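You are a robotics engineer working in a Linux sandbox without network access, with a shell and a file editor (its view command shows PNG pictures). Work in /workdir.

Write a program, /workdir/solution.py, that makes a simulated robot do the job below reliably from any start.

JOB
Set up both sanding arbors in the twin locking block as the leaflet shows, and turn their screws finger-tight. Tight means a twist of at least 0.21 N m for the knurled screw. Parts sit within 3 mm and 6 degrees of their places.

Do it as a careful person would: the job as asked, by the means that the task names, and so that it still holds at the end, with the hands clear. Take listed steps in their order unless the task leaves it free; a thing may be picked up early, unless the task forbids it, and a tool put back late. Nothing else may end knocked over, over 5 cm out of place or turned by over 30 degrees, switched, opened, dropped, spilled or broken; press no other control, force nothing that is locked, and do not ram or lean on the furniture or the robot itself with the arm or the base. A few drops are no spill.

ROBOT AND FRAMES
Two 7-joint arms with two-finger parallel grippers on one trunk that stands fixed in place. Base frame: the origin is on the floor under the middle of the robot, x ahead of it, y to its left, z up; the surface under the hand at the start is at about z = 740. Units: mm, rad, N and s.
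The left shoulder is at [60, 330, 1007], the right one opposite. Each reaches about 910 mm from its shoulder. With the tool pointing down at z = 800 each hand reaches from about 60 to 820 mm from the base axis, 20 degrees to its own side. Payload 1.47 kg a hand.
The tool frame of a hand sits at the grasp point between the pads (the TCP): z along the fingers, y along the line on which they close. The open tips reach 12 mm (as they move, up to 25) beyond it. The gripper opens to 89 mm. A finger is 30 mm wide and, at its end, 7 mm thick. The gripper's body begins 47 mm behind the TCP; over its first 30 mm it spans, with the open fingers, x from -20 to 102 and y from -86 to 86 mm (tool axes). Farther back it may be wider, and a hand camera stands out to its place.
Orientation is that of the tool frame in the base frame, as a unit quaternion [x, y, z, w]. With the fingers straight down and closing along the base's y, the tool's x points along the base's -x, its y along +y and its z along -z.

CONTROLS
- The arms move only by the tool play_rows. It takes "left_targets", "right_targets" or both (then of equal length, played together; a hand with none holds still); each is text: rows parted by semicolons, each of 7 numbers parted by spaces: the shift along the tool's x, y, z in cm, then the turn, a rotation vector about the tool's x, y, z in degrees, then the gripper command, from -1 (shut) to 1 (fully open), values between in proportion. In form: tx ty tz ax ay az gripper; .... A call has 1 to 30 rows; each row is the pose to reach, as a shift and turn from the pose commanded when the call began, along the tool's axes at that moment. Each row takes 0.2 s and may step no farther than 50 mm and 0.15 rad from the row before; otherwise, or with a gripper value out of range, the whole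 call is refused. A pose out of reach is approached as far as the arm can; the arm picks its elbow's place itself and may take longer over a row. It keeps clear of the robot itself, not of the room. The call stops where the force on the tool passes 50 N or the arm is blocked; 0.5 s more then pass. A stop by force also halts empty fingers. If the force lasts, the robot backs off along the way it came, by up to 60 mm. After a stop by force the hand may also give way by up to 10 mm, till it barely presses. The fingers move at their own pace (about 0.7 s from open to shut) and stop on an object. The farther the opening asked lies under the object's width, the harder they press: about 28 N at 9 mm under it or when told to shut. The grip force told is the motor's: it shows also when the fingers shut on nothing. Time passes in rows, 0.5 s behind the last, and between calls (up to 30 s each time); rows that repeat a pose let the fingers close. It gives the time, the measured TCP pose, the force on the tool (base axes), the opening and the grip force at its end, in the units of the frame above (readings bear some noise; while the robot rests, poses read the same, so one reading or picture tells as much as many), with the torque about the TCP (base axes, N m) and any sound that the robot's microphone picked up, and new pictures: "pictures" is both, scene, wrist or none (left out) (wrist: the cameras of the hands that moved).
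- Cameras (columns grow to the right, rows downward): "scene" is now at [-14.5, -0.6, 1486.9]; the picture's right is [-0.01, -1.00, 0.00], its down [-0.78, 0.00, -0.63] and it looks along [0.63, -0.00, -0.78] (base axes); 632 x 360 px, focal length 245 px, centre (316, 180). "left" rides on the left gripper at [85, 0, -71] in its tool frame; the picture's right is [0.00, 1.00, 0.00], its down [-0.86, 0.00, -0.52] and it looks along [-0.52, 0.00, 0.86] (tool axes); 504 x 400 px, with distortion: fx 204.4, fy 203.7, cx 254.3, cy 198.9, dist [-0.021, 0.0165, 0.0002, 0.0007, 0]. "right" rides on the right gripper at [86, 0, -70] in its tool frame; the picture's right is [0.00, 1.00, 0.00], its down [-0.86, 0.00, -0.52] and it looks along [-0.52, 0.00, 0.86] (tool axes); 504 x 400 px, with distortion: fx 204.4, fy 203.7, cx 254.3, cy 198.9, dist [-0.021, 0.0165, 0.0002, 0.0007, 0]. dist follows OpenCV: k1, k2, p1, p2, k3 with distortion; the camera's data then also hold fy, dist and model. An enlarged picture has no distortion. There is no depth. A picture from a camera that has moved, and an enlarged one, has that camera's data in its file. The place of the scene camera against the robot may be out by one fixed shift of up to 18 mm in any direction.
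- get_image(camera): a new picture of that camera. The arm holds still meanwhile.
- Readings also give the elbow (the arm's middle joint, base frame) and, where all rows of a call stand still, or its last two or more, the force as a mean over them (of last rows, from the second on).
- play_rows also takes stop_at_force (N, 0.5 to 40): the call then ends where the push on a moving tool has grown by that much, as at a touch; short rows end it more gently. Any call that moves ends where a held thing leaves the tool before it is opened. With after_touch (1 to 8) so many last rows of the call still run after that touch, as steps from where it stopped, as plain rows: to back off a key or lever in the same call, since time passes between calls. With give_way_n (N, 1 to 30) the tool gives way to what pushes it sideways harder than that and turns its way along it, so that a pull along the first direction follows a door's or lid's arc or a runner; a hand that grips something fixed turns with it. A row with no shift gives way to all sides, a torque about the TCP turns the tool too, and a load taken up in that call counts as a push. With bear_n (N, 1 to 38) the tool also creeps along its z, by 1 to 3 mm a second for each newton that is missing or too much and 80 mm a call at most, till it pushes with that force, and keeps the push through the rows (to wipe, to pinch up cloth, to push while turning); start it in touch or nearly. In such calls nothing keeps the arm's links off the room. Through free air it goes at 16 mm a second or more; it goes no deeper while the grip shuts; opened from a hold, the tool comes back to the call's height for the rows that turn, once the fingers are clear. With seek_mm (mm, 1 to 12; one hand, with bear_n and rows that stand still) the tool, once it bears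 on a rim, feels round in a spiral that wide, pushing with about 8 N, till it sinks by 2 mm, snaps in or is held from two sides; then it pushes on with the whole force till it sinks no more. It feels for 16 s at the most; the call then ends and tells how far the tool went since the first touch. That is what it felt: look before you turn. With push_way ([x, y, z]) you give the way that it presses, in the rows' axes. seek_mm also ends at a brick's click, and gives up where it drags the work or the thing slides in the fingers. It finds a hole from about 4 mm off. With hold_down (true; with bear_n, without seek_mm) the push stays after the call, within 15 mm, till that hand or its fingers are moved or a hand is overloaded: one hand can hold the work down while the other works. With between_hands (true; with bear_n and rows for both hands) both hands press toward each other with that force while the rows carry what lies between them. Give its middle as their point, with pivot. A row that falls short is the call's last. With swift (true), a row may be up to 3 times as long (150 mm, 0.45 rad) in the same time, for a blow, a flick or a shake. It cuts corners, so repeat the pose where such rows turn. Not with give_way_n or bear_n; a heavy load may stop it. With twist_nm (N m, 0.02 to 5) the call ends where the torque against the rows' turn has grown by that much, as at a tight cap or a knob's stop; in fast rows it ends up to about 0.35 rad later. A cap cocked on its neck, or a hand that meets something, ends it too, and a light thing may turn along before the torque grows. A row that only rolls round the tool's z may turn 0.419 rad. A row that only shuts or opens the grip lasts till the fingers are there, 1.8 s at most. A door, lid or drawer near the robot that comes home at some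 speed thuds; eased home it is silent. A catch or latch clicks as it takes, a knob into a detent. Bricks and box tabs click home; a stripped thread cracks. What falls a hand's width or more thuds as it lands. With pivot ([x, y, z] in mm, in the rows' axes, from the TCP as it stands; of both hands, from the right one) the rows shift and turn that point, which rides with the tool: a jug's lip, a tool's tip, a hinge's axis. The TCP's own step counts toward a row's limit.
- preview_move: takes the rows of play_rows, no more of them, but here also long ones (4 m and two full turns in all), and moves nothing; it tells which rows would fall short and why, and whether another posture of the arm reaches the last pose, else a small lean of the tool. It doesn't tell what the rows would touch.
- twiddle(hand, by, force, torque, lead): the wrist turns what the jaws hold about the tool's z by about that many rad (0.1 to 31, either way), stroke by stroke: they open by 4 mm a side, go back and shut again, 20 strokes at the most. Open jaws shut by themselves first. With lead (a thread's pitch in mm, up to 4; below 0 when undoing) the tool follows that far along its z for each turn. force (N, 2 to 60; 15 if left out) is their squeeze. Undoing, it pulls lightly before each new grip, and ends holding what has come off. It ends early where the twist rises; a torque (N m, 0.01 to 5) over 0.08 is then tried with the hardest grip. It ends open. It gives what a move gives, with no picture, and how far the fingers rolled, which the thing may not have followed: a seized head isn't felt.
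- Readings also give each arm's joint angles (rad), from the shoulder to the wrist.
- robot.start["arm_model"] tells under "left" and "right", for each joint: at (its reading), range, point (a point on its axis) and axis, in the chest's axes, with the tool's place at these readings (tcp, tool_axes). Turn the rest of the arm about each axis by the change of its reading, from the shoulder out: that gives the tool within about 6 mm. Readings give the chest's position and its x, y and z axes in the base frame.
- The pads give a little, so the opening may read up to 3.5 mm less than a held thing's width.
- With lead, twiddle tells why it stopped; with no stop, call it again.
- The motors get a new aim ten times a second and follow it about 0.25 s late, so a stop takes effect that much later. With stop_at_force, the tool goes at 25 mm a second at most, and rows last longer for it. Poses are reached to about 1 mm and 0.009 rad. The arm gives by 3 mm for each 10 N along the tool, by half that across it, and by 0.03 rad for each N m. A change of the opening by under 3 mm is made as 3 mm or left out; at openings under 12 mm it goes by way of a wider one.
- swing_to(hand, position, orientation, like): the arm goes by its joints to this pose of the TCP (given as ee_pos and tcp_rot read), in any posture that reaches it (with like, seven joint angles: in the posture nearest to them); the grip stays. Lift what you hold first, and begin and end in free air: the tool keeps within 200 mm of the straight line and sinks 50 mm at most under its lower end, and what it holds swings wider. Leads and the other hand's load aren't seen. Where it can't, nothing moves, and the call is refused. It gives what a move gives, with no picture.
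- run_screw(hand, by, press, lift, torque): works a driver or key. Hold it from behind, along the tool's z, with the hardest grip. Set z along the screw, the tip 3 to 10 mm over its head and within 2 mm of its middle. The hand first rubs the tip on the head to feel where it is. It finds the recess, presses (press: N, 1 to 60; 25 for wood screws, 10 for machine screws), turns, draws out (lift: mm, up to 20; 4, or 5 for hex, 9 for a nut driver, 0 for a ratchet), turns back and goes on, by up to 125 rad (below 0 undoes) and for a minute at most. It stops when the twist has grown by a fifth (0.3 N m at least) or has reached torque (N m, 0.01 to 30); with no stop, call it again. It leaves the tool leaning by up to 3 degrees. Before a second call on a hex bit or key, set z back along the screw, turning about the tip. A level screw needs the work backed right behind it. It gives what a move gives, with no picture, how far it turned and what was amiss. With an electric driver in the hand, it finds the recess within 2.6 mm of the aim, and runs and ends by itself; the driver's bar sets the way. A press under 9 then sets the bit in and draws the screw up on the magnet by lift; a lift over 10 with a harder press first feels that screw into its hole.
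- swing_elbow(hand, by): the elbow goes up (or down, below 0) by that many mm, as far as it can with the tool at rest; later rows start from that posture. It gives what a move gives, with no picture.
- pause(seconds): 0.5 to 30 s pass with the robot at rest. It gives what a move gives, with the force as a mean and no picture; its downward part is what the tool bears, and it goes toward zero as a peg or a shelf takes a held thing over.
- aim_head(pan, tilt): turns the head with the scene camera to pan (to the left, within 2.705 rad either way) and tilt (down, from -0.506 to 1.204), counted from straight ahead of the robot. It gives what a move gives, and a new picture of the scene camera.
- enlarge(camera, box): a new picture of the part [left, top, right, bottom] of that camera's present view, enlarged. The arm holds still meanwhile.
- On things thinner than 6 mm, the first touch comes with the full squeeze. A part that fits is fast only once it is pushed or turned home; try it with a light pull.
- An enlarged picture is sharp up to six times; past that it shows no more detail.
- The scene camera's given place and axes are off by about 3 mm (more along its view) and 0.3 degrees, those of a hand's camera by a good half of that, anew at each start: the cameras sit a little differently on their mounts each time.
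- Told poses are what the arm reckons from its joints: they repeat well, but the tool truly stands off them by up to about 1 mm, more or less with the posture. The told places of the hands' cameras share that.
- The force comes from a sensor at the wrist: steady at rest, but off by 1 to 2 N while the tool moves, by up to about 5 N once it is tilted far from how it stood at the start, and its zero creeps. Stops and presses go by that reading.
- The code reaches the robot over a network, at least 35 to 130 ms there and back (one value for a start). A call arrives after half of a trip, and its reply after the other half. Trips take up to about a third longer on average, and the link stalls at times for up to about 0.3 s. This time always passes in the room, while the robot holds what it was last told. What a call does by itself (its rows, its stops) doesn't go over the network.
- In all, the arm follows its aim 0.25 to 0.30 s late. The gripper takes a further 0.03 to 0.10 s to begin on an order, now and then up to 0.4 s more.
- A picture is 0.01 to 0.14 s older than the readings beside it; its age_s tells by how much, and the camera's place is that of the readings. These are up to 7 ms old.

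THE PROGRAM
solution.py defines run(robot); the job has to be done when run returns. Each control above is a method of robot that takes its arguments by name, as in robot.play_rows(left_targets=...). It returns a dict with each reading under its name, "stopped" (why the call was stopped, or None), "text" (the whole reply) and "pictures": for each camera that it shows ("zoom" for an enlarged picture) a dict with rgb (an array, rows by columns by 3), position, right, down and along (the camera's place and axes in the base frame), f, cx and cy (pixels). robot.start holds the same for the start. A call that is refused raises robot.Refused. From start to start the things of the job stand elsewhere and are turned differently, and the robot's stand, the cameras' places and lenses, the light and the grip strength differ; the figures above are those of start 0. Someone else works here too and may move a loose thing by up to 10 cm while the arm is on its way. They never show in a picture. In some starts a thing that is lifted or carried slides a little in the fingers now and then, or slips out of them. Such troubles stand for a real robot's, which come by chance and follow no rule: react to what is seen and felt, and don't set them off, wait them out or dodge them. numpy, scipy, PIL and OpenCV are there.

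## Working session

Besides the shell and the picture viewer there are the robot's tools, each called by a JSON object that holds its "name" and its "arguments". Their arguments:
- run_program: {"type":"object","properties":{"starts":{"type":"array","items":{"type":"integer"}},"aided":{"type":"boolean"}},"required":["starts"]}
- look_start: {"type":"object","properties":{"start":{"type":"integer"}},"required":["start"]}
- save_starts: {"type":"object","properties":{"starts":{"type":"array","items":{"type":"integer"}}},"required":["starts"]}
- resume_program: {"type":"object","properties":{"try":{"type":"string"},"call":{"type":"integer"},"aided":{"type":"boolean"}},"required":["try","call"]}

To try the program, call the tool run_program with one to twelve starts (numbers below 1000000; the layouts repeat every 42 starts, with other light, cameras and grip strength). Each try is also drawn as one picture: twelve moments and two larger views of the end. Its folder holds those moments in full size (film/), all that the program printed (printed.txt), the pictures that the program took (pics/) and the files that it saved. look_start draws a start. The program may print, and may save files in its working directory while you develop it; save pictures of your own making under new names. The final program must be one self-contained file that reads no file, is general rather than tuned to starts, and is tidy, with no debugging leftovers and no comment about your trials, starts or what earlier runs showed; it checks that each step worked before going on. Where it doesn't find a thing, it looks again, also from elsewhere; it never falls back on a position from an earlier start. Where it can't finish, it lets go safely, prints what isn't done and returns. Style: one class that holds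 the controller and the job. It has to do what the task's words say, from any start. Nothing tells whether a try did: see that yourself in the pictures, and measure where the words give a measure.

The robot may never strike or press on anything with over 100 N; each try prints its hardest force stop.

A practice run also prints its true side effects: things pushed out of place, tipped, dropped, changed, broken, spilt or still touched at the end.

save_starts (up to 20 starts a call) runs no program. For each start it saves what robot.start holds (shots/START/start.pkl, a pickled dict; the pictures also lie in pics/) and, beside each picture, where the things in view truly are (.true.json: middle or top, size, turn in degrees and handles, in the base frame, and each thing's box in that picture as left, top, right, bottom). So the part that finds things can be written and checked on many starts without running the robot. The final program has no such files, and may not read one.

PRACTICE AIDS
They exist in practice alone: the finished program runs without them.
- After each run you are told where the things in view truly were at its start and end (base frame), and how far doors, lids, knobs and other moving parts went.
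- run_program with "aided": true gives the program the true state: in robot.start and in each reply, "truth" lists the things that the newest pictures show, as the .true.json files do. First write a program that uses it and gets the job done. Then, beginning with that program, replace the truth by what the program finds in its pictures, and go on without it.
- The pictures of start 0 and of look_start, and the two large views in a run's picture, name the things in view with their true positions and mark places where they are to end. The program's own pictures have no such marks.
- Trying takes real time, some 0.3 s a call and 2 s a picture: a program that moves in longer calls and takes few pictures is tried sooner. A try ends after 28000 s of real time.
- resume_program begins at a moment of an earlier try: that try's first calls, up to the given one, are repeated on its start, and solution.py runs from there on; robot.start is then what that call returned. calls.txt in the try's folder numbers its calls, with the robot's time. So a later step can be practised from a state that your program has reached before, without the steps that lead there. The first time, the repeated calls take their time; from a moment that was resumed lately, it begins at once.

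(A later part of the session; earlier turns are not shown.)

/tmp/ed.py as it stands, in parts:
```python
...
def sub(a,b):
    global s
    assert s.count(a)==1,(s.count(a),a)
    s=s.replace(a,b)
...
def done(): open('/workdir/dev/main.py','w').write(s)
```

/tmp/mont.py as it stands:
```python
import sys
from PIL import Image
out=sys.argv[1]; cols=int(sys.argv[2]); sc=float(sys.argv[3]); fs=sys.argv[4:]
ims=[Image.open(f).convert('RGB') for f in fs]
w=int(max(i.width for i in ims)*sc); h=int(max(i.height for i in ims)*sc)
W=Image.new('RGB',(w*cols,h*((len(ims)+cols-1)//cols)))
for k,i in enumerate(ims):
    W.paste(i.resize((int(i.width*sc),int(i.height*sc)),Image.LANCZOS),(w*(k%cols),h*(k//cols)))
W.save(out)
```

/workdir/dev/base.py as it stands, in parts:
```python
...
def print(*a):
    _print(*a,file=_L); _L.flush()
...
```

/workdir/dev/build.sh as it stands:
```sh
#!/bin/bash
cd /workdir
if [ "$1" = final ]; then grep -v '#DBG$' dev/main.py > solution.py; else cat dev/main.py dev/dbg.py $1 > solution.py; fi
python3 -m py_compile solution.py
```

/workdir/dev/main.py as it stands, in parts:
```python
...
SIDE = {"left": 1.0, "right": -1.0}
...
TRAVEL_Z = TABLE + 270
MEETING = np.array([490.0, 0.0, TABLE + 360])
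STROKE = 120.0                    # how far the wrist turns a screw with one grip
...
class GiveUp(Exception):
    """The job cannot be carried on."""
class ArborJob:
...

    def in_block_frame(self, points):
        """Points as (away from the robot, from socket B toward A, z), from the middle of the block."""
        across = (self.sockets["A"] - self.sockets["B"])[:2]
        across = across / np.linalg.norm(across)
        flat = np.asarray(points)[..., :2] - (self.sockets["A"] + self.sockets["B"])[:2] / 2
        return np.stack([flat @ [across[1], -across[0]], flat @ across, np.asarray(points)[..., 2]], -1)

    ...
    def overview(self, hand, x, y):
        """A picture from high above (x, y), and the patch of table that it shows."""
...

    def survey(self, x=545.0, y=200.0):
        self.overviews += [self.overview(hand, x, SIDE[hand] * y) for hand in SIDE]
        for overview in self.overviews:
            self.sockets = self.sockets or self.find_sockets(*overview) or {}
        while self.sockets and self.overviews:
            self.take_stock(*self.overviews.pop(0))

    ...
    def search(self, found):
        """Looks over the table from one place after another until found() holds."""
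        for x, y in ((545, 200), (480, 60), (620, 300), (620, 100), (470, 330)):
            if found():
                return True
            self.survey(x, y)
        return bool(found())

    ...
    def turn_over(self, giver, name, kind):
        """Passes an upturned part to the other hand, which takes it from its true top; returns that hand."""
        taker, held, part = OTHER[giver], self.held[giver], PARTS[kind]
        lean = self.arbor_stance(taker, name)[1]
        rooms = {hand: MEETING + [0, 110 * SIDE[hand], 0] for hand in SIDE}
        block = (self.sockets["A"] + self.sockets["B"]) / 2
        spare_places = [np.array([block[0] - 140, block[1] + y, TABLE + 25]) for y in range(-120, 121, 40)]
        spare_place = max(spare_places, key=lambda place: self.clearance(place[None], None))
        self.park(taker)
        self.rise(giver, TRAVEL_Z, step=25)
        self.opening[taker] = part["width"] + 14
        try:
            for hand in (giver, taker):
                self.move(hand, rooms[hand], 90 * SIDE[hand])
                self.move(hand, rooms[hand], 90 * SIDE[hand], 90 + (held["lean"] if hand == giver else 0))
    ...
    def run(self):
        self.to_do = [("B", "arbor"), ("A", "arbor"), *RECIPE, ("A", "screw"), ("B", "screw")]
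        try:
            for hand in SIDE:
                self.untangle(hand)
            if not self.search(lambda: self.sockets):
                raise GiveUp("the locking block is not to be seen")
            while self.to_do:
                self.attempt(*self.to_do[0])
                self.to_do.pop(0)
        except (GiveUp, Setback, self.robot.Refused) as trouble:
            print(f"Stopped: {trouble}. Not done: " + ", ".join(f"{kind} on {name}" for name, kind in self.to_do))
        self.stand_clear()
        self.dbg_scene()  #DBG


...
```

```bash
cd /workdir; grep -n "STEP A screw" runs/030_start25/log.txt; awk '/STEP A screw/,0' runs/030_start25/log.txt | grep -v '^\[[0-9]*\]   \.' | grep '^\[' | grep -v "locate \|stock\|plan" | cut -c1-150 | head -120; grep "CORNER\|carry plan\|DETOUR" runs/030_start25/log.txt | cut -c1-150
```

```text
708:[799] === STEP A screw
[799] === STEP A screw
[810] spindle right A [698.82 -51.37 935.5 ]
[817] screws []
[817] DETOUR [ 709.11 -362.98 1010.31]
[835] grasp 28 27.5 28.1
[836] held screw expected [-2.24  0.   12.03] seen [-3.8   0.11 12.79] tilt -0.62 0.61
[839] CORNER [ 761.18 -364.03  962.03] 995.0
[846] held screw expected [-3.8   0.11 12.79] seen [-3.67  0.11 12.6 ] tilt 0.3 0.47
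[846] moved in hand [ 0.13 -0.   -0.18] 0.92
[849] screw depth 12.1
[857] locate_over [ 0.73 -0.44 25.13] 0.55 0.6
[862] grasp 28 27.5 28.1
[867]    twist 0.02 -0.0 27.5
[875] grasp 28 27.5 27.5
[880]    twist 0.06 -0.0 27.5
[888] grasp 28 27.5 27.9
[893]    twist 0.04 -0.0 27.5
[901] grasp 28 27.5 27.6
[905]    twist 0.02 -0.0 27.5
[914] grasp 28 27.5 27.5
[918]    twist 0.0 -0.0 27.5
[926] grasp 28 27.5 28.3
[931]    twist 0.05 -0.0 27.5
[939] grasp 28 27.5 27.8
[944]    twist 0.05 -0.0 27.5
[952] grasp 28 27.5 28.0
[957]    twist 0.02 -0.0 27.5
[967] locate_over [ 0.53 -0.13 22.  ] 0.55 0.62
[972] grasp 28 27.5 27.8
[977]    twist 0.05 -0.0 27.5
[985] grasp 28 27.5 27.6
[990]    twist 0.01 0.0 27.5
[998] grasp 28 27.5 27.9
[1002]    twist 0.04 0.0 27.5
[1012] grasp 28 27.5 27.4
[1016]    twist 0.02 -0.0 27.5
[1025] grasp 28 27.5 27.9
[1029]    twist 0.0 -0.0 27.5
[1037] grasp 28 27.5 27.8
[1042]    twist 0.02 0.0 27.5
[1050] grasp 28 27.5 27.9
[1055]    twist 0.0 -0.0 27.5
[1063] grasp 28 27.5 28.0
[1067]    twist 0.02 -0.0 27.5
[1078] locate_over [ 0.46 -0.17 18.54] 0.48 0.67
[1083] grasp 28 27.5 27.6
[1088]    twist 0.02 -0.0 27.5
[1097] grasp 28 27.5 27.6
[1102]    twist 0.16 -0.0 27.5
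[1111] locate_over [ 0.42  0.17 18.01] 0.48 0.64
[1116] grasp 28 27.5 27.6
[1118]    twist 0.24 -0.0 27.5
[1119]    twist 0.24 -0.0 27.5
[1121]    twist 0.23 -0.0 27.5
[1122]    twist 0.28 -0.0 27.5
[1124]    twist 0.31 -0.0 27.5
[1125]    twist 0.25 -0.0 28.1
[1126]    twist 0.17 -0.0 27.5
[1128]    twist 0.37 0.0 27.3
[1129]    twist 0.34 0.0 27.3
[1131]    twist 0.35 0.0 27.5
[1133] FIRM [0.24, 0.24, 0.23, 0.28, 0.31, 0.25, 0.17, 0.37, 0.34, 0.35]
[1141] locate_over [ 0.68  0.57 17.51] 0.49 0.66
[1146] grasp 28 27.5 28.2
[1147]    twist 0.25 0.0 28.1
[1149]    twist 0.2 0.0 27.3
[1150]    twist 0.33 0.0 27.5
[1152]    twist 0.26 0.0 28.1
[1153]    twist 0.25 0.0 27.3
[1155]    twist 0.28 -0.0 27.5
[1156]    twist 0.25 -0.0 27.5
[1157]    twist 0.32 0.0 27.3
[1159]    twist 0.35 0.0 28.1
[1160]    twist 0.18 -0.0 27.5
[1163] FIRM [0.25, 0.2, 0.33, 0.26, 0.25, 0.28, 0.25, 0.32, 0.35, 0.18]
[1165] === STEP B screw
[1176] spindle right B [ 699.44 -182.63  935.5 ]
[1181] screws []
[1193] grasp 28 27.3 28.2
[1194] held screw expected [0.95 0.   9.8 ] seen [0.69 0.08 9.94] tilt 0.27 0.47
[1197] CORNER [ 757.84 -304.51  919.89] 995.0
[1203] held screw expected [0.69 0.08 9.94] seen [ 0.5   0.06 10.07] tilt -0.02 0.63
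[1203] moved in hand [-0.19 -0.02  0.13] -0.28
[1207] screw depth 12.1
[1214] locate_over [-0.07 -0.4  25.22] 0.63 0.54
[1282] TWIDDLE 20.77 7 None
[1296] locate_over [-0.28  0.1  22.01] 0.5 0.55
[1361] TWIDDLE 16.93 7 it turns too hard, or the strokes slip, at about 0.29 N m
[1374] locate_over [-0.21  0.23 18.42] 0.49 0.54
[1379] grasp 28 28.1 27.7
[1380]    twist 0.21 0.0 28.1
[1383]    twist 0.13 0.0 28.1
[1384]    twist 0.25 0.0 28.1
[1386]    twist 0.15 0.0 28.1
[1388]    twist 0.22 0.0 27.5
[1389]    twist 0.29 0.0 27.3
[1391]    twist 0.38 0.0 27.3
[1392]    twist 0.33 0.0 27.3
[1394]    twist 0.2 -0.0 28.1
[1397]    twist 0.17 0.0 27.5
[1399] FIRM [0.21, 0.13, 0.25, 0.15, 0.22, 0.29, 0.38, 0.33, 0.2, 0.17]
[1407] locate_over [-0.4   0.61 18.09] 0.47 0.6
[1411] grasp 28 27.5 28.1
[1413]    twist 0.32 -0.0 27.3
[1414]    twist 0.31 -0.0 28.1
[1416]    twist 0.22 0.0 27.5
[1417]    twist 0.37 -0.0 27.3
[1419]    twist 0.36 0.0 28.1
[1420]    twist 0.09 0.0 27.3
[1422]    twist 0.46 0.0 27.5
[1423]    twist 0.28 0.0 28.1
[1425]    twist 0.47 0.0 27.3
[1427] FIRM [0.32, 0.31, 0.22, 0.37, 0.36, 0.09, 0.46, 0.28, 0.47]
[54] carry plan (9.6, 125.90545855865298, 42.0)
[132] carry plan (15.4, 148.49763938373786, 24.0)
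[132] DETOUR [701.3  193.17 970.79]
[241] DETOUR [ 668.17  -65.06 1009.48]
[275] DETOUR [ 614.54   -0.9  1010.14]
[347] DETOUR [ 629.08  -11.21 1007.4 ]
[737] DETOUR [ 668.88  -64.72 1009.16]
[817] DETOUR [ 709.11 -362.98 1010.31]
[839] CORNER [ 761.18 -364.03  962.03] 995.0
[1197] CORNER [ 757.84 -304.51  919.89] 995.0
```

```bash
cd /workdir; awk -F'[][]' '$2>=235 && $2<=345' runs/030_start25/log.txt | cut -c1-220 | grep -v "\] locate " | head -90
```

```text
[236]   . r [699.6, -51.3, 899.0] yaw 4 F [0.2, -0.5, 1.0] Tz 0.03 w 34.8 27.5 j [0.5, 0.7, -0.1, 1.2, -0.0, 1.0, -2.8] {'stop_at_force': 7}  
[236] left -0.23
[237]   . r [699.2, -51.3, 897.1] yaw 3 F [0.3, -0.2, -0.5] Tz 0.02 w 48.4 0.1 j [0.5, 0.7, -0.1, 1.2, -0.0, 1.0, -2.8]   
[239]   . r [699.8, -51.3, 980.6] yaw 3 F [0.3, 0.2, -0.8] Tz 0.01 w 48.4 0.0 j [0.5, 0.7, -0.1, 1.0, -0.0, 1.2, -2.8]   
[241]   . r [699.5, -51.6, 1008.5] yaw 3 F [0.0, -0.7, -0.5] Tz 0.03 w 27.3 0.0 j [0.5, 0.7, -0.1, 0.9, -0.0, 1.3, -2.8]   
[241] DETOUR [ 668.17  -65.06 1009.48]
[242]   . r [668.0, -66.2, 1007.3] yaw 3 F [0.2, 0.0, -1.2] Tz 0.0 w 27.3 0.0 j [0.5, 0.5, -0.1, 1.2, 0.0, 1.2, -2.8]   
[248]   . r [667.9, -65.5, 1010.3] yaw -156 F [0.3, 0.0, -0.6] Tz 0.01 w 27.3 0.0 j [0.8, 0.5, -0.5, 1.3, 0.3, 1.2, -0.2]   
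[249]   . r [694.4, -53.4, 1009.9] yaw -156 F [0.7, 0.0, -0.2] Tz 0.02 w 27.3 0.0 j [0.7, 0.7, -0.5, 1.1, 0.3, 1.2, -0.2]   
[249]   . r [694.3, -53.3, 983.3] yaw -156 F [0.8, -0.8, -0.2] Tz 0.03 w 27.3 0.0 j [0.7, 0.7, -0.5, 1.2, 0.4, 1.2, -0.2]   
[251]   . r [694.0, -53.1, 982.8] yaw -156 F [0.2, -0.2, -0.4] Tz 0.01 w 27.3 0.0 j [0.7, 0.7, -0.5, 1.2, 0.4, 1.2, -0.2]   
[256]   . r [694.3, -52.7, 911.8] yaw -156 F [0.3, -0.5, 0.1] Tz 0.03 w 27.3 0.2 j [0.8, 0.7, -0.5, 1.3, 0.4, 1.0, -0.2] {'stop_at_force': 5} stopped in row 19 (right hand): the force on the tool changed by as much as wa
[256]   . newkey stopped in row 19 (right hand) the force on the tool changed by as much as was asked; the commanded pose now li
[256] touch black ring -0.29 [0.3, -0.5, 0.1]
[258]   . r [694.1, -52.8, 981.2] yaw -156 F [0.4, -0.1, -0.8] Tz 0.01 w 27.3 0.0 j [0.7, 0.7, -0.5, 1.2, 0.3, 1.2, -0.2]   
[258] === STEP A bearing
[260]   . r [694.8, -53.4, 1008.4] yaw -156 F [0.2, -0.5, -0.8] Tz 0.03 w 27.3 0.1 j [0.7, 0.7, -0.5, 1.1, 0.3, 1.2, -0.2]   
[266]   . r [358.7, -399.5, 1079.2] yaw -33 F [0.2, -0.2, -0.8] Tz 0.02 w 27.3 0.1 j [0.6, -0.7, -0.6, 2.2, -0.4, 1.6, -2.4]   
[271]   . l [697.6, -51.1, 1010.2] yaw 149 F [0.1, -0.2, -0.6] Tz 0.02 w 66.4 0.0 j [0.6, 0.7, -0.1, 1.1, 0.1, 0.9, -0.0]   
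[273]   . l [698.5, -50.9, 982.4] yaw 149 F [-0.1, -0.3, -0.5] Tz 0.03 w 66.4 0.0 j [0.6, 0.7, -0.1, 1.2, 0.1, 0.8, -0.0]   
[274]   . l [698.5, -50.9, 982.2] yaw 149 F [0.2, -0.2, -0.2] Tz 0.02 w 66.4 0.0 j [0.6, 0.7, -0.1, 1.2, 0.1, 0.8, -0.0]   
[274]   . pic 34 left
[274] spindle left A [698.01 -51.1  929.  ]
[275]   . l [698.1, -51.1, 1010.4] yaw 149 F [0.4, -0.4, -0.2] Tz 0.02 w 66.4 0.0 j [0.6, 0.7, -0.1, 1.1, 0.1, 0.9, -0.0]   
[275] DETOUR [ 614.54   -0.9  1010.14]
[277]   . l [614.4, -0.9, 1010.5] yaw 149 F [0.1, -0.2, -0.3] Tz 0.02 w 88.4 0.2 j [0.6, 0.3, -0.1, 1.7, 0.0, 0.7, -0.0]   
[283]   . l [615.0, -0.8, 1009.9] yaw -3 F [-0.4, -0.2, -0.5] Tz 0.02 w 88.4 0.0 j [0.4, 0.7, 0.3, 1.0, -0.2, 1.5, -2.6]   
[285]   . l [653.9, 83.9, 1010.3] yaw -2 F [0.0, -0.4, -0.6] Tz 0.02 w 88.4 0.2 j [0.3, 0.7, 0.2, 1.0, -0.1, 1.5, -2.7]   
[286]   . l [653.7, 83.6, 1010.2] yaw -2 F [-0.1, -0.2, -0.3] Tz 0.02 w 88.4 0.1 j [0.3, 0.7, 0.2, 1.0, -0.1, 1.5, -2.7]   
[286]   . pic 35 left
[286] stock [('bearing', [654.0, 85.0], 0.98), ('washer', [585.0, 18.0], 0.99), ('washer', [610.0, -62.0], 0.99)]
[286] plan bearing left (-0.03571428571428571, -4.944187355095529, -24.0, 64)
[289]   . l [651.2, 84.4, 989.8] yaw -5 F [0.3, -0.2, -0.6] Tz 0.02 w 63.5 0.1 j [0.2, 0.3, 0.2, 1.7, -0.3, 0.7, -2.6]   
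[291]   . l [651.7, 84.8, 868.0] yaw -5 F [0.0, -0.1, -0.1] Tz 0.02 w 63.5 0.0 j [0.3, 0.5, 0.1, 1.9, -0.4, 0.4, -2.5]   
[294]   . l [652.0, 84.8, 815.5] yaw -5 F [0.1, 0.1, -0.4] Tz 0.01 w 63.5 0.0 j [0.3, 0.6, 0.1, 1.9, -0.5, 0.3, -2.4] {'stop_at_force': 7}  
[294]   . pic 36 left
[295]   . l [651.9, 85.0, 814.6] yaw -5 F [0.1, 0.2, -0.2] Tz 0.0 w 63.5 0.0 j [0.3, 0.6, 0.1, 1.9, -0.5, 0.3, -2.4]   
[297]   . l [651.9, 83.9, 800.0] yaw -5 F [-0.4, -1.3, 0.0] Tz 0.06 w 63.2 0.1 j [0.3, 0.6, 0.0, 1.9, -0.5, 0.3, -2.4] {'stop_at_force': 7} stopped in row 8 (left hand): the force on the tool changed by as much as was as
[297]   . newkey stopped in row 8 (left hand) the force on the tool changed by as much as was asked; the commanded pose now li
[297] SETBACK Missing('the hand met something on the way down')
[300]   . l [651.4, 86.0, 1010.2] yaw -5 F [0.1, -0.4, -0.8] Tz 0.03 w 63.5 0.1 j [0.2, 0.3, 0.2, 1.7, -0.3, 0.8, -2.6]   
[302]   . l [519.2, 201.7, 1099.6] yaw 4 F [-0.2, -0.2, -0.5] Tz 0.01 w 88.4 0.1 j [0.1, -0.0, 0.2, 1.7, 0.0, 1.5, -2.8]   
[303]   . l [519.4, 201.8, 1099.1] yaw 4 F [0.2, -0.3, -0.6] Tz 0.03 w 88.4 0.1 j [0.1, 0.0, 0.2, 1.7, 0.0, 1.5, -2.8]   
[303]   . pic 38 left
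[306]   . r [519.6, -199.5, 1099.8] yaw -4 F [0.2, -0.1, -0.4] Tz 0.02 w 88.7 0.0 j [0.9, 0.0, -0.7, 1.7, 0.0, 1.5, -2.8]   
[306]   . r [519.4, -199.6, 1099.6] yaw -4 F [0.2, 0.2, -0.6] Tz 0.02 w 88.7 0.1 j [0.9, 0.0, -0.7, 1.7, 0.0, 1.5, -2.8]   
[306]   . pic 39 right
[306] stock [('bearing', [655.0, 84.0], 0.95), ('silver ring', [548.0, -82.0], 0.98), ('washer', [587.0, 18.0], 0.97), ('washer', [611.0, -62.0], 0.96)]
[306] stock [('blue drum', [535.0, -258.0], 0.99), ('red drum', [539.0, -416.0], 0.99), ('green drum', [677.0, -366.0], 0.94), ('bearing', [655.0, 86.0], 0.91), ('silver ring', [549.0, -80.0], 0.99), ('silver ring', [534
[306] === STEP A bearing
[313]   . r [359.0, -399.4, 1078.7] yaw -33 F [0.2, 0.1, -0.8] Tz 0.02 w 88.7 0.0 j [0.6, -0.8, -0.6, 2.2, -0.4, 1.6, -2.4]   
[315]   . l [655.0, 86.3, 1009.3] yaw -2 F [-0.1, -0.2, -0.2] Tz 0.02 w 88.4 0.1 j [0.3, 0.7, 0.2, 1.0, -0.1, 1.5, -2.7]   
[316]   . l [655.0, 86.2, 1009.4] yaw -2 F [0.2, -0.2, -0.7] Tz 0.02 w 88.4 0.0 j [0.3, 0.7, 0.2, 1.0, -0.1, 1.5, -2.7]   
[316]   . pic 40 left
[316] stock [('bearing', [654.0, 85.0], 0.99), ('washer', [585.0, 18.0], 0.99), ('washer', [610.0, -62.0], 0.98)]
[316] plan bearing left (-6.392857142857143, 25.062622549148653, -24.0, 64)
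[320]   . l [651.9, 84.1, 990.0] yaw 25 F [0.0, 0.0, -0.2] Tz 0.01 w 63.5 0.0 j [0.4, 0.4, 0.1, 1.6, -0.5, 1.0, -2.0]   
[322]   . l [652.1, 84.7, 868.2] yaw 25 F [0.4, -0.3, 0.1] Tz 0.05 w 63.5 0.1 j [0.5, 0.5, 0.0, 1.7, -0.5, 0.7, -1.9]   
[325]   . l [652.3, 84.2, 815.7] yaw 25 F [-0.1, 0.0, -0.2] Tz 0.01 w 63.5 0.0 j [0.5, 0.6, -0.0, 1.7, -0.6, 0.6, -1.8] {'stop_at_force': 7}  
[325]   . pic 41 left
[326]   . l [652.3, 84.0, 814.2] yaw 25 F [-0.2, 0.3, -0.5] Tz 0.0 w 63.5 0.1 j [0.5, 0.6, -0.0, 1.7, -0.6, 0.6, -1.8]   
[329]   . l [652.2, 83.7, 768.8] yaw 25 F [0.0, 0.2, -0.5] Tz 0.0 w 63.5 0.1 j [0.5, 0.7, -0.0, 1.7, -0.6, 0.5, -1.7] {'stop_at_force': 7}  
[330]   . l [652.2, 83.8, 768.7] yaw 25 F [0.4, 0.0, -0.2] Tz 0.03 w 49.3 27.9 j [0.5, 0.7, -0.0, 1.7, -0.6, 0.5, -1.7]   
[330] grasp 50 49.3 27.9
[331]   . l [652.2, 83.8, 768.7] yaw 25 F [0.5, 0.0, -0.3] Tz 0.01 w 49.3 27.9 j [0.5, 0.7, -0.0, 1.7, -0.6, 0.5, -1.7]   
[331]   . pic 42 left
[331] held bearing expected [ 5.84  0.   15.08] seen [ 5.82  0.22 14.55] tilt -0.1 0.88
[335]   . l [651.4, 83.0, 995.5] yaw 25 F [0.1, -0.3, -1.6] Tz 0.04 w 49.3 27.8 j [0.4, 0.4, 0.1, 1.6, -0.4, 1.0, -2.0]   
[337]   . l [697.8, -51.0, 993.9] yaw -11 F [0.2, 0.2, -1.7] Tz 0.01 w 49.3 27.8 j [0.4, 0.7, 0.2, 1.1, -0.4, 1.0, -2.6]   
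[338]   . l [698.4, -50.4, 980.7] yaw -11 F [-0.1, -0.1, -1.4] Tz 0.02 w 49.3 28.1 j [0.4, 0.7, 0.2, 1.1, -0.4, 0.9, -2.6]   
[339]   . l [698.3, -50.5, 980.2] yaw -11 F [-0.2, -0.2, -1.4] Tz 0.03 w 49.3 27.7 j [0.4, 0.7, 0.2, 1.1, -0.4, 0.9, -2.6]   
[339]   . pic 43 left
[339] held bearing expected [ 5.82  0.22 14.55] seen [ 5.8   0.2  14.53] tilt -0.3 0.99
[339] moved in hand [-0.01 -0.02 -0.01] -0.2
[340]   . l [695.3, -51.3, 964.4] yaw -11 F [0.1, 0.0, -1.5] Tz 0.01 w 49.3 27.7 j [0.4, 0.7, 0.2, 1.2, -0.4, 0.9, -2.6]   
[343]   . l [696.2, -51.3, 913.7] yaw -11 F [0.7, -0.5, 1.6] Tz 0.03 w 49.3 27.8 j [0.4, 0.7, 0.2, 1.3, -0.4, 0.8, -2.5] {'stop_at_force': 7}  
[343] left 0.5
[344]   . l [695.7, -51.1, 911.5] yaw -11 F [0.0, 0.0, -0.3] Tz 0.02 w 61.5 0.1 j [0.4, 0.7, 0.2, 1.3, -0.4, 0.8, -2.5]   
```

```bash
cd /workdir; awk -F'[][]' '$2>=285 && $2<=345' runs/030_start67/log.txt | cut -c1-220 | grep -v "\] locate " | head -60; cat dev/dbg.py; cat dev/pk.sh
```

```text
[288]   . r [668.7, -63.1, 1009.5] yaw -156 F [-0.1, 0.3, 0.1] Tz -0.01 w 27.3 0.1 j [0.8, 0.6, -0.5, 1.3, 0.3, 1.2, -0.2]   
[290]   . r [692.3, -52.2, 1010.7] yaw -156 F [0.1, -0.2, 0.2] Tz 0.0 w 27.3 0.0 j [0.7, 0.7, -0.5, 1.1, 0.3, 1.2, -0.2]   
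[291]   . r [692.1, -52.2, 983.5] yaw -156 F [0.2, 0.5, 0.0] Tz -0.01 w 27.3 0.1 j [0.7, 0.7, -0.5, 1.2, 0.3, 1.2, -0.2]   
[291]   . r [692.2, -52.4, 983.8] yaw -156 F [0.4, -0.1, 0.1] Tz 0.02 w 27.3 0.0 j [0.7, 0.7, -0.5, 1.2, 0.3, 1.2, -0.2]   
[296]   . r [692.4, -52.7, 911.5] yaw -156 F [-0.1, -0.1, 1.0] Tz 0.0 w 27.3 0.0 j [0.8, 0.7, -0.5, 1.3, 0.4, 1.0, -0.2] {'stop_at_force': 5} stopped in row 19 (right hand): the force on the tool changed by as much as wa
[296]   . newkey stopped in row 19 (right hand) the force on the tool changed by as much as was asked; the commanded pose now li
[296] touch black ring -0.59 [-0.1, -0.1, 1.0]
[299]   . r [692.3, -52.5, 980.0] yaw -156 F [0.0, 0.0, 0.0] Tz 0.0 w 27.3 0.1 j [0.7, 0.7, -0.5, 1.2, 0.4, 1.2, -0.2]   
[299] === STEP A bearing
[300]   . r [692.5, -52.3, 1009.7] yaw -156 F [0.2, 0.3, 0.1] Tz -0.01 w 27.3 0.0 j [0.7, 0.7, -0.5, 1.1, 0.3, 1.2, -0.2]   
[305]   . r [359.6, -400.0, 1081.0] yaw -33 F [0.2, 0.1, 0.1] Tz -0.01 w 27.3 0.1 j [0.6, -0.7, -0.6, 2.2, -0.4, 1.6, -2.4]   
[310]   . l [698.7, -50.0, 1011.7] yaw 149 F [0.0, 0.1, 0.5] Tz -0.04 w 66.4 0.0 j [0.6, 0.7, -0.0, 1.1, 0.0, 0.9, -0.0]   
[312]   . l [697.8, -50.3, 983.7] yaw 149 F [-0.3, 0.2, 0.5] Tz -0.02 w 66.4 0.1 j [0.6, 0.7, -0.0, 1.2, 0.0, 0.8, -0.0]   
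[314]   . l [697.9, -50.3, 982.4] yaw 149 F [-0.2, 0.4, 0.3] Tz -0.04 w 66.4 0.0 j [0.6, 0.7, -0.0, 1.2, 0.0, 0.8, -0.0]   
[314]   . pic 36 left
[314] spindle left A [697.52 -50.39 929.  ]
[315]   . l [697.3, -50.1, 1009.0] yaw 149 F [-0.5, 0.2, 0.8] Tz -0.03 w 66.4 0.2 j [0.6, 0.7, -0.0, 1.1, 0.0, 0.9, -0.0]   
[315] DETOUR [ 619.56   -3.65 1009.65]
[317]   . l [618.8, -3.7, 1008.9] yaw 149 F [0.1, -0.1, -0.1] Tz -0.03 w 88.4 0.1 j [0.6, 0.3, -0.0, 1.7, 0.0, 0.7, -0.0]   
[323]   . l [619.7, -3.7, 1009.5] yaw -2 F [0.2, 0.4, 0.1] Tz -0.02 w 88.4 0.0 j [0.4, 0.7, 0.4, 0.9, -0.2, 1.5, -2.5]   
[324]   . l [653.8, 84.9, 1009.3] yaw -2 F [-0.2, -0.1, 0.0] Tz -0.01 w 88.4 0.1 j [0.2, 0.7, 0.4, 1.0, -0.2, 1.5, -2.7]   
[325]   . l [654.6, 84.6, 1009.4] yaw -2 F [-0.5, -0.1, -0.1] Tz -0.01 w 88.4 0.0 j [0.2, 0.7, 0.3, 1.0, -0.2, 1.5, -2.7]   
[325]   . pic 37 left
[325] stock [('bearing', [654.0, 85.0], 0.99), ('washer', [585.0, 18.0], 0.99), ('washer', [610.0, -62.0], 0.98)]
[325] plan bearing left (-0.03571428571428571, -4.928607806941404, -24.0, 64)
[328]   . l [652.4, 85.2, 990.3] yaw -5 F [0.0, 0.1, 0.0] Tz -0.02 w 63.6 0.0 j [0.2, 0.3, 0.3, 1.7, -0.3, 0.7, -2.6]   
[330]   . l [652.4, 84.8, 867.6] yaw -5 F [0.3, 0.0, 0.4] Tz -0.01 w 63.6 0.0 j [0.2, 0.5, 0.2, 1.9, -0.5, 0.5, -2.4]   
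[333]   . l [652.2, 85.2, 816.7] yaw -5 F [0.1, 0.3, 0.4] Tz -0.03 w 63.6 0.0 j [0.3, 0.6, 0.2, 1.9, -0.6, 0.4, -2.4] {'stop_at_force': 7}  
[333]   . pic 38 left
[335]   . l [651.3, 85.5, 814.1] yaw -5 F [0.1, 0.2, 0.3] Tz -0.03 w 63.6 0.0 j [0.3, 0.6, 0.1, 1.9, -0.6, 0.4, -2.3]   
[337]   . l [651.0, 84.6, 800.5] yaw -5 F [0.1, -0.8, 1.5] Tz -0.01 w 63.1 0.0 j [0.3, 0.6, 0.1, 1.9, -0.6, 0.3, -2.3] {'stop_at_force': 7} stopped in row 7 (left hand): the force on the tool changed by as much as was as
[337]   . newkey stopped in row 7 (left hand) the force on the tool changed by as much as was asked; the commanded pose now li
[337] SETBACK Missing('the hand met something on the way down')
[339]   . l [651.1, 86.4, 1010.4] yaw -5 F [0.1, 0.1, 0.2] Tz -0.02 w 63.6 0.1 j [0.1, 0.3, 0.3, 1.7, -0.3, 0.8, -2.6]   
[342]   . l [520.9, 202.3, 1099.5] yaw 4 F [-0.3, 0.0, 0.2] Tz -0.02 w 88.4 0.1 j [-0.0, 0.0, 0.3, 1.7, 0.0, 1.5, -2.8]   
[343]   . l [520.7, 199.7, 1100.6] yaw 4 F [-0.2, 0.3, 0.1] Tz -0.01 w 88.4 0.1 j [-0.0, 0.0, 0.3, 1.6, -0.0, 1.5, -2.8]   
[343]   . pic 40 left
[345]   . r [520.0, -198.9, 1100.4] yaw -4 F [0.0, -0.1, 0.1] Tz -0.01 w 88.9 0.1 j [0.9, 0.0, -0.7, 1.6, 0.0, 1.5, -2.8]   


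np.set_printoptions(precision=2, suppress=True, linewidth=250, legacy='1.25')
_L = open('log.txt', 'w')
def _log(self, *a):
    print('[%d]' % self.state.get('clock', 0), *[round(float(x), 2) if isinstance(x, (float, np.floating)) else x for x in a], file=_L); _L.flush()
def _st(self, h, opt):
    r = self.state
    self.log('  .', h[0], r[h + '_ee_pos'], 'yaw %.0f' % self.yaw_of(h), 'F', r[h + '_ft_force'], 'Tz', r[h + '_torque'][2], 'w', r[h + '_grip_width'], r[h + '_gripper_force'], 'j', np.round(r[h + '_joint angles'], 1).tolist(), opt or '', (r['stopped'] or '')[:130], r.get('sound', '') or r.get('heard', ''))
    for k in r:
        if k not in _keys:
            _keys.add(k); self.log('  . newkey', k, str(r[k])[:80].replace('\n', ' '))
    for l in r['text'].split('\n'):
        if any(w in l for w in ('sound', 'heard', 'thud', 'click', 'crack')): self.log('SOUND', l)
_keys = set()
_n = [0]
def _pic(self, h, t):
    _n[0] += 1; self.log('  . pic', _n[0], h)
def _scene(self):
    c = self.robot.get_image(camera='scene')['pictures']['scene']
    v = np.array([560, 0, 800.]) - c['position']; z = v @ c['along']
    u, w = c['cx'] + c['f'] * (v @ c['right']) / z, c['cy'] + c['f'] * (v @ c['down']) / z
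    self.robot.enlarge(camera='scene', box=[int(u - 110), int(w - 62), int(u + 110), int(w + 62)]); _n[0] += 1
ArborJob.log = _log; ArborJob.dbg_state = _st; ArborJob.dbg_pic = _pic; ArborJob.dbg_scene = _scene
#!/bin/bash
# pk.sh run scale cols n1 n2 ...: montage of the n-th zoom pictures
r=$1; sc=$2; c=$3; shift 3
ls /workdir/runs/$r/pics/*zoom.png | sort -V > /tmp/l.txt
python3 /tmp/mont.py /tmp/m.png $c $sc $(for n in "$@"; do sed -n "${n}p" /tmp/l.txt; done)
```

```bash
cd /workdir; grep "stock\|STEP\|SETBACK" runs/030_start25/log.txt | cut -c1-330 | head -14; dev/pk.sh 030_start25 0.9 2 1 2 37; cat dev/pk.sh >/dev/null
```

```text
[15] stock [('arbor', [664.0, 179.0], 0.91), ('bearing', [656.0, 86.0], 0.96), ('silver ring', [550.0, -79.0], 0.99), ('washer', [587.0, 19.0], 0.98), ('washer', [612.0, -61.0], 0.96)]
[15] stock [('red drum', [537.0, -414.0], 0.99), ('blue drum', [533.0, -256.0], 0.99), ('green drum', [674.0, -364.0], 0.95), ('bearing', [652.0, 86.0], 0.92), ('silver ring', [547.0, -79.0], 0.99), ('silver ring', [532.0, -155.0], 0.99), ('silver ring', [602.0, -290.0], 0.98), ('washer', [584.0, 20.0], 0.97), ('washer', [609.0,
[15] === STEP B arbor
[89] === STEP A arbor
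[100] stock [('bearing', [655.0, 85.0], 0.96), ('silver ring', [548.0, -81.0], 0.99), ('washer', [586.0, 18.0], 0.97), ('washer', [611.0, -62.0], 0.95)]
[100] stock [('red drum', [537.0, -414.0], 0.99), ('blue drum', [532.0, -256.0], 0.99), ('green drum', [674.0, -364.0], 0.95), ('bearing', [652.0, 86.0], 0.92), ('silver ring', [547.0, -79.0], 0.99), ('silver ring', [532.0, -155.0], 0.99), ('silver ring', [601.0, -290.0], 0.98), ('washer', [609.0, -60.0], 0.98), ('washer', [584.
[116] stock [('bearing', [654.0, 85.0], 0.93), ('silver ring', [549.0, -82.0], 0.98), ('silver ring', [534.0, -158.0], 0.97), ('washer', [586.0, 18.0], 0.95), ('washer', [612.0, -62.0], 0.93), ('black ring', [602.0, -186.0], 0.75), ('screw', [646.0, 7.0], 0.33)]
[116] stock [('blue drum', [532.0, -256.0], 0.98), ('bearing', [652.0, 86.0], 0.91), ('silver ring', [546.0, -79.0], 0.99), ('silver ring', [531.0, -155.0], 0.99), ('washer', [584.0, 19.0], 0.97), ('silver ring', [600.0, -290.0], 0.96), ('washer', [609.0, -61.0], 0.95), ('black ring', [598.0, -183.0], 0.8)]
[126] stock [('arbor', [753.0, 189.0], 0.89), ('bearing', [654.0, 84.0], 0.94), ('washer', [582.0, 28.0], 0.43)]
[126] stock [('red drum', [538.0, -414.0], 0.99), ('blue drum', [534.0, -256.0], 0.99), ('green drum', [675.0, -365.0], 0.98), ('silver ring', [547.0, -79.0], 0.99), ('silver ring', [533.0, -155.0], 0.99), ('silver ring', [602.0, -290.0], 0.99), ('washer', [610.0, -60.0], 0.98), ('black ring', [600.0, -183.0], 0.78), ('screw', [
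[172] === STEP A black ring
[209] stock [('blue drum', [534.0, -258.0], 0.99), ('silver ring', [548.0, -80.0], 0.99), ('silver ring', [534.0, -156.0], 0.99), ('silver ring', [603.0, -291.0], 0.99), ('washer', [610.0, -61.0], 0.98), ('black ring', [601.0, -185.0], 0.73)]
[258] === STEP A bearing
[286] stock [('bearing', [654.0, 85.0], 0.98), ('washer', [585.0, 18.0], 0.99), ('washer', [610.0, -62.0], 0.99)]
```

View /tmp/m.png

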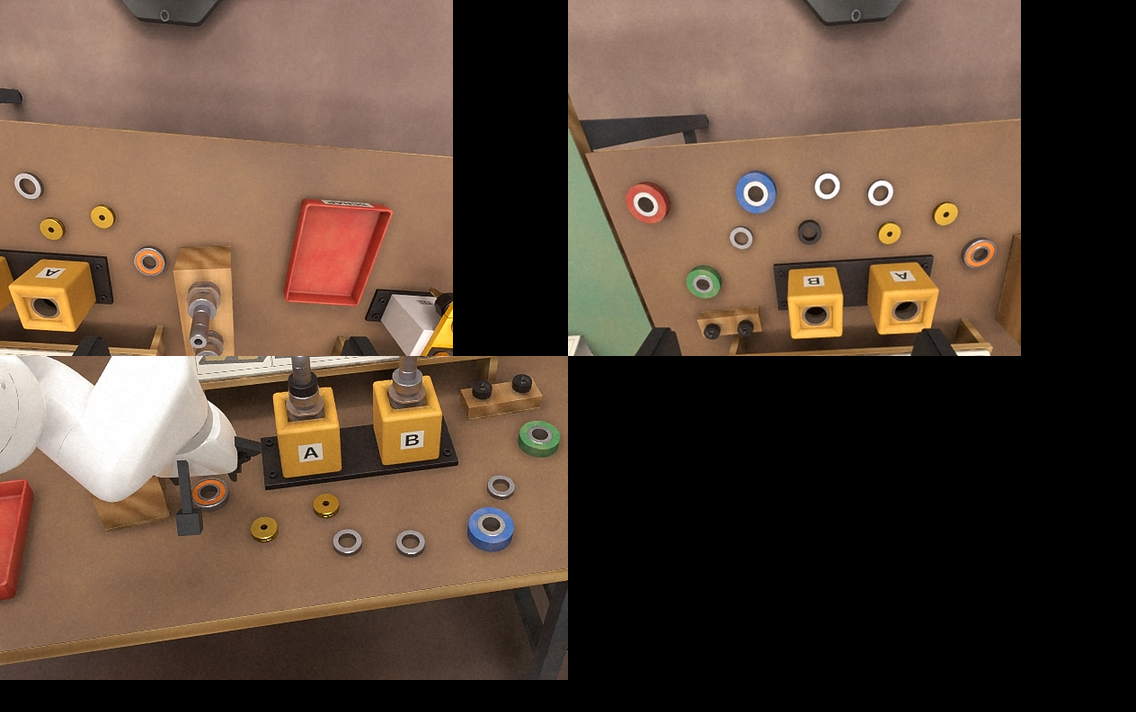

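```bash
cd /workdir; f(){ awk -F'[][]' -v a=$2 -v b=$3 '$2>=a && $2<=b' runs/$1/log.txt | grep -v "\] locate \|stock\|newkey" | sed 's/ j \[[^]]*\]//' | cut -c1-170; echo; }; f 030_start144 338 362; f 030_start62 576 596; f 030_start62 735 765
```

```text
[340]   . r [482.8, -244.9, 764.3] yaw -6 F [-0.4, 0.3, 0.4] Tz 0.0 w 69.8 0.0 {'stop_at_force': 7}  
[341]   . r [482.9, -245.0, 764.7] yaw -6 F [-0.8, -0.3, 1.5] Tz -0.01 w 53.3 6.6   
[341] grasp 56 53.3 6.6
[342]   . r [482.9, -245.0, 764.7] yaw -6 F [-0.2, -0.3, 1.4] Tz 0.0 w 53.3 7.5   
[342]   . pic 40 right
[342] held blue drum expected [-0.8  0.   6.1] seen [-0.54 -0.29  5.89] tilt -1.6 0.97
[345]   . r [482.2, -245.1, 937.0] yaw -6 F [-0.4, 0.6, 0.4] Tz -0.01 w 50.5 0.0  stopped in row 10 (right hand): the held thing left the tool; the commanded pose is now 
[345] SOUND heard: thud
[346]   . r [482.2, -245.2, 936.8] yaw -6 F [-0.3, 0.7, 0.3] Tz -0.01 w 67.6 0.1   
[348]   . r [482.1, -245.4, 980.9] yaw -6 F [-0.5, 0.7, -0.1] Tz -0.02 w 67.6 0.1   
[349]   . r [481.8, -245.1, 1010.4] yaw -6 F [-0.3, 0.6, 0.4] Tz -0.01 w 27.6 0.0   
[351]   . r [647.9, -131.9, 1010.0] yaw -1 F [-0.4, 0.5, 0.2] Tz -0.01 w 27.6 0.1   
[353]   . r [648.6, -132.4, 980.5] yaw -1 F [-0.3, 1.0, 0.1] Tz 0.0 w 27.6 0.1   
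[355]   . r [647.8, -133.4, 979.9] yaw -2 F [-0.7, 0.5, 0.2] Tz -0.01 w 27.6 0.0   
[358]   . r [648.1, -133.5, 918.3] yaw -2 F [-0.5, 0.7, 0.3] Tz 0.0 w 27.6 0.0 {'stop_at_force': 5}  
[358] touch blue drum -5.21 [-0.5, 0.7, 0.3]
[360]   . r [648.2, -133.6, 980.8] yaw -2 F [-0.8, 0.5, 0.3] Tz -0.01 w 27.6 0.1   
[360] SETBACK Astray('the blue drum is not on the spindle')
[362]   . r [648.3, -133.4, 1010.6] yaw -2 F [-0.2, 0.6, 0.5] Tz 0.0 w 27.6 0.0   

[576]   . r [524.7, -261.1, 764.3] yaw -9 F [0.3, 0.2, 0.3] Tz 0.0 w 69.6 0.1 {'stop_at_force': 7}  
[578]   . r [524.7, -261.1, 764.6] yaw -9 F [0.3, 0.4, 0.7] Tz 0.0 w 53.2 9.1   
[578] grasp 56 53.2 9.1
[579]   . r [524.7, -261.1, 764.6] yaw -9 F [0.3, 0.3, 0.7] Tz 0.02 w 53.2 8.8   
[579]   . pic 66 right
[579] held green drum expected [-1.78  0.    8.  ] seen [-3.3   0.15  9.37] tilt -2.41 0.97
[583]   . r [524.3, -261.6, 995.3] yaw -9 F [0.6, 0.5, 0.0] Tz 0.01 w 53.2 9.6   
[584]   . r [565.6, -160.2, 996.0] yaw -1 F [0.2, 0.1, 0.6] Tz 0.01 w 50.4 0.0  stopped in row 5 (right hand): the held thing left the tool; the commanded pose is now the
[584] SOUND heard: thud, thud
[585]   . r [565.5, -159.8, 995.9] yaw -1 F [0.2, 0.2, 0.5] Tz 0.01 w 67.6 0.0   
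[587]   . r [566.0, -160.0, 1009.7] yaw -1 F [0.5, 0.0, 0.1] Tz 0.0 w 27.6 0.1   
[589]   . r [597.8, -82.7, 1010.4] yaw 5 F [0.6, 0.1, 0.4] Tz 0.0 w 27.6 0.1   
[589]   . r [598.6, -82.6, 981.0] yaw 5 F [1.2, 0.2, 0.7] Tz 0.01 w 27.6 0.1   
[590]   . r [597.9, -83.2, 979.8] yaw 5 F [0.6, 0.0, 0.1] Tz 0.0 w 27.6 0.0   
[593]   . r [598.0, -82.7, 945.2] yaw 5 F [0.5, -0.1, 0.5] Tz 0.0 w 27.6 0.0 {'stop_at_force': 5}  
[593] touch green drum -5.31 [0.5, -0.1, 0.5]
[594]   . r [597.8, -83.2, 981.0] yaw 5 F [0.7, 0.1, 0.3] Tz 0.0 w 27.6 0.0   
[594] SETBACK Astray('the green drum is not on the spindle')
[595]   . r [597.8, -83.0, 1010.5] yaw 5 F [0.4, 0.4, 1.0] Tz 0.01 w 27.6 0.0   

[736]   . r [621.7, -255.9, 842.2] yaw -10 F [1.3, 0.2, 0.5] Tz 0.01 w 42.0 0.0 {'stop_at_force': 7}  
[736]   . pic 86 right
[737]   . r [622.2, -255.9, 840.1] yaw -10 F [0.8, 0.3, 0.5] Tz 0.01 w 42.0 0.0   
[740]   . r [622.9, -255.5, 793.8] yaw -10 F [1.1, 0.2, 0.4] Tz 0.01 w 42.0 0.0 {'stop_at_force': 7}  
[741]   . r [623.0, -255.5, 793.8] yaw -10 F [0.9, 0.1, 0.5] Tz 0.0 w 28.0 28.4   
[741] grasp 28 28.0 28.4
[742]   . r [623.0, -255.5, 793.8] yaw -10 F [0.9, 0.1, 0.4] Tz 0.01 w 28.0 27.7   
[742]   . pic 87 right
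[742] held screw expected [1.59 0.   9.8 ] seen [1.1  0.1  9.91] tilt 0.47 0.58
[744]   . r [621.8, -255.5, 865.0] yaw -10 F [0.7, 0.3, 0.8] Tz -0.01 w 0.0 22.7  stopped in row 5 (right hand): the held thing left the tool; the commanded pose is now t
[745]   . r [622.1, -255.5, 865.2] yaw -10 F [0.7, 0.4, 0.5] Tz 0.0 w 41.6 0.1   
[749]   . r [621.7, -255.2, 1005.6] yaw -10 F [0.8, 0.3, 0.1] Tz 0.0 w 41.6 0.1   
[750]   . r [622.5, -255.3, 1010.3] yaw -10 F [0.6, 0.2, 0.3] Tz -0.01 w 41.6 0.0   
[752]   . r [359.9, -400.4, 1079.5] yaw -33 F [1.3, 0.4, 0.0] Tz 0.0 w 41.6 0.2   
[756]   . l [597.8, 49.0, 1003.3] yaw 117 F [-0.3, 0.4, -0.5] Tz -0.02 w 44.0 0.1   
[757]   . l [598.3, 49.0, 1003.3] yaw 117 F [0.1, 0.1, -0.6] Tz -0.01 w 44.0 0.0   
[757]   . l [598.2, 48.8, 1003.4] yaw 117 F [-0.1, 0.1, -0.4] Tz -0.01 w 44.0 0.1   
[757]   . pic 88 left
[760]   . l [597.2, 48.8, 1003.4] yaw 67 F [0.2, 0.1, -0.6] Tz -0.01 w 44.0 0.1   
[761]   . l [598.2, 48.9, 1003.5] yaw 68 F [-0.2, 0.1, -0.5] Tz -0.01 w 44.0 0.0   
[762]   . l [598.1, 48.8, 1003.5] yaw 68 F [0.0, 0.3, -0.6] Tz -0.01 w 44.0 0.1   
[762]   . pic 89 left
[762] SETBACK Astray('the screw is not in the arbor')
[763]   . l [597.8, 48.8, 1009.5] yaw 68 F [0.2, 0.2, -0.8] Tz -0.01 w 44.0 0.0   
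```

```bash
cd /workdir; cat > /tmp/slips.py <<'E'
import glob,re
n=0
for f in sorted(glob.glob('runs/0[123]*/log.txt')):
    run=f.split('/')[1]
    if int(run[:3])<17: continue
    step=None; g=None; last=None
    for l in open(f):
        m=re.search(r'=== STEP (.*)',l)
        if m: step=m.group(1)
        m=re.search(r'^\[(\d+)\]   \. [lr] \[([-\d.]+), ([-\d.]+), ([-\d.]+)\]',l)
        if m: last=[float(x) for x in m.groups()[1:]]; t=int(m.group(1))
        if '] grasp' in l: g=last; tg=t
        if 'held thing left' in l and 'newkey' not in l and g:
            d=((last[0]-g[0])**2+(last[1]-g[1])**2)**.5
            n+=1
            print(run,step,'dxy %.0f dz %.0f dt %d'%(d,last[2]-g[2],t-tg))
print(n)
E
python3 /tmp/slips.py | awk '{print}' | column -c 200
```

```text
bash: column: command not found
```

```bash
cd /workdir; python3 /tmp/slips.py
```

```text
017_start0 A red drum dxy 1 dz 182 dt 4
017_start0 B silver ring dxy 1 dz 216 dt 4
017_start0 B washer dxy 1 dz 94 dt 2
017_start1 A black ring dxy 172 dz 167 dt 38
017_start1 B silver ring dxy 195 dz 168 dt 31
017_start1 B blue drum dxy 187 dz 184 dt 41
017_start1 A silver ring dxy 229 dz 183 dt 26
017_start1 A red drum dxy 376 dz 187 dt 30
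017_start2 A black ring dxy 0 dz 188 dt 3
017_start3 B screw dxy 1 dz 161 dt 4
018_start18 None dxy 1 dz 203 dt 10
018_start18 None dxy 1 dz 143 dt 3
018_start18 None dxy 1 dz 246 dt 8
018_start3 None dxy 0 dz 153 dt 13
018_start3 None dxy 1 dz 159 dt 12
022_start13 A bearing dxy 169 dz 159 dt 33
022_start13 A silver ring dxy 175 dz 186 dt 50
022_start2 A silver ring dxy 1 dz 74 dt 2
023_start13 A bearing dxy 166 dz 178 dt 33
023_start13 A silver ring dxy 176 dz 185 dt 29
023_start3 A black ring dxy 0 dz 79 dt 2
024_start43 A silver ring dxy 2 dz 158 dt 3
024_start43 A screw dxy 1 dz 126 dt 3
024_start44 A washer dxy 0 dz 79 dt 2
024_start46 A bearing dxy 1 dz 80 dt 3
024_start46 B silver ring dxy 1 dz 172 dt 3
028_start102 A red drum dxy 138 dz 229 dt 10
028_start56 B washer dxy 0 dz 240 dt 54
028_start56 B screw dxy 116 dz 199 dt 10
028_start58 A silver ring dxy 1 dz 68 dt 2
028_start93 A bearing dxy 0 dz 106 dt 2
028_start93 A silver ring dxy 1 dz 147 dt 3
028_start93 A screw dxy 1 dz 151 dt 3
029_start21 B silver ring dxy 0 dz 105 dt 3
029_start21 B washer dxy 1 dz 156 dt 4
029_start24 A silver ring dxy 0 dz 75 dt 2
029_start24 A silver ring dxy 1 dz 183 dt 4
030_start144 B blue drum dxy 1 dz 172 dt 4
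030_start62 B green drum dxy 109 dz 231 dt 6
030_start62 A screw dxy 1 dz 71 dt 3
40
```

```bash
cd /workdir; cp dev/main.py dev/main_v7.py; cat /tmp/ed.py; cat > /tmp/e1.py <<'E'
exec(open('/tmp/ed.py').read())
sub('''    def in_block_frame(self, points):''','''    def block_middle(self):
        return (self.sockets["A"] + self.sockets["B"]) / 2

    def in_block_frame(self, points):''')
sub('''[..., :2] - (self.sockets["A"] + self.sockets["B"])[:2] / 2''','''[..., :2] - self.block_middle()[:2]''')
sub('''        block = (self.sockets["A"] + self.sockets["B"]) / 2
''','''        block = self.block_middle()
''')
sub('''    def survey(self, x=545.0, y=200.0):
        self.overviews += [self.overview(hand, x, SIDE[hand] * y) for hand in SIDE]
''','''    def survey(self, ahead=-55.0, aside=200.0):
        """Looks over the table from either side of the block; of the work space's middle until the block is found."""
        x, y = self.block_middle()[:2] if self.sockets else WORK_SPACE
        self.overviews += [self.overview(hand, x + ahead, y + SIDE[hand] * aside) for hand in SIDE]
''')
sub('''        for x, y in ((545, 200), (480, 60), (620, 300), (620, 100), (470, 330)):
            if found():
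                return True
            self.survey(x, y)
''','''        for ahead, aside in ((-55, 200), (20, 300), (-120, 60), (20, 100), (-130, 330)):
            if found():
                return True
            self.survey(ahead, aside)
''')
sub('''MEETING = np.array''','''WORK_SPACE = (600.0, 0.0)
MEETING = np.array''')
sub('''                raise GiveUp("the locking block is not to be seen")
''','''                raise GiveUp("the locking block is not to be seen")
            self.search(lambda: "arbor" in self.stands and "screw" in self.stands)
''')
done()
E
python3 /tmp/e1.py; dev/build.sh; for d in runs/02[89]_start* runs/030*; do echo -n "$(basename $d) "; grep -m2 "\] stock" $d/log.txt | grep -o "'arbor'\|'screw'" | sort | uniq -c | tr '\n' ' '; echo; done
```

```text
import re
s=open('/workdir/dev/main.py').read()
def sub(a,b):
    global s
    assert s.count(a)==1,(s.count(a),a)
    s=s.replace(a,b)
def rep(start,end,new):
    global s
    i=s.index(start); j=s.index(end,i)
    s=s[:i]+new+s[j:]
def done(): open('/workdir/dev/main.py','w').write(s)
028_start102       2 'arbor'       2 'screw' 
028_start103       2 'arbor'       2 'screw' 
028_start54       2 'arbor'       2 'screw' 
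028_start55       2 'arbor'       2 'screw' 
028_start56       2 'arbor'       2 'screw' 
028_start57       2 'arbor'       2 'screw' 
028_start58       2 'arbor'       2 'screw' 
028_start59       2 'arbor'       2 'screw' 
028_start61       2 'arbor'       2 'screw' 
028_start86       2 'arbor'       2 'screw' 
028_start93       2 'arbor'       2 'screw' 
028_start97       2 'arbor'       2 'screw' 
029_start20       2 'arbor'       2 'screw' 
029_start21       2 'arbor'       2 'screw' 
029_start22       2 'arbor'       2 'screw' 
029_start23       2 'arbor'       2 'screw' 
029_start24       2 'arbor'       2 'screw' 
029_start25       1 'arbor'       2 'screw' 
029_start26       2 'arbor'       2 'screw' 
029_start27       2 'arbor'       3 'screw' 
029_start28       2 'arbor'       2 'screw' 
029_start29       2 'arbor'       2 'screw' 
030_start144       2 'arbor'       2 'screw' 
030_start25       1 'arbor'       2 'screw' 
030_start62       1 'arbor'       2 'screw' 
030_start63       2 'arbor'       2 'screw' 
030_start67       1 'arbor'       2 'screw' 
```

```bash
cd /workdir; grep -n "WORK_SPACE\|block_middle\|self.stands" dev/main.py; grep -m2 "\] stock" runs/029_start27/log.txt | grep -o "('screw'[^)]*)"; grep "STUDY" runs/029_start27/log.txt | cut -c1-200
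```

```text
72:WORK_SPACE = (600.0, 0.0)
123:        self.stands = {}
570:    def block_middle(self):
577:        flat = np.asarray(points)[..., :2] - self.block_middle()[:2]
720:                self.stands[kind] = tops
743:        x, y = self.block_middle()[:2] if self.sockets else WORK_SPACE
777:        if kind not in self.stands:
779:        first, second = self.stands[kind]
1094:        in_stand = any(np.linalg.norm(thing["top"] - top) < 5 for top in self.stands.get("screw", ()))
1170:        block = self.block_middle()
1486:            self.search(lambda: "arbor" in self.stands and "screw" in self.stands)
('screw', [507.0, -68.0], 0.47)
('screw', [655.0, -278.0], 0.72)
('screw', [637.0, -335.0], 0.68)
```

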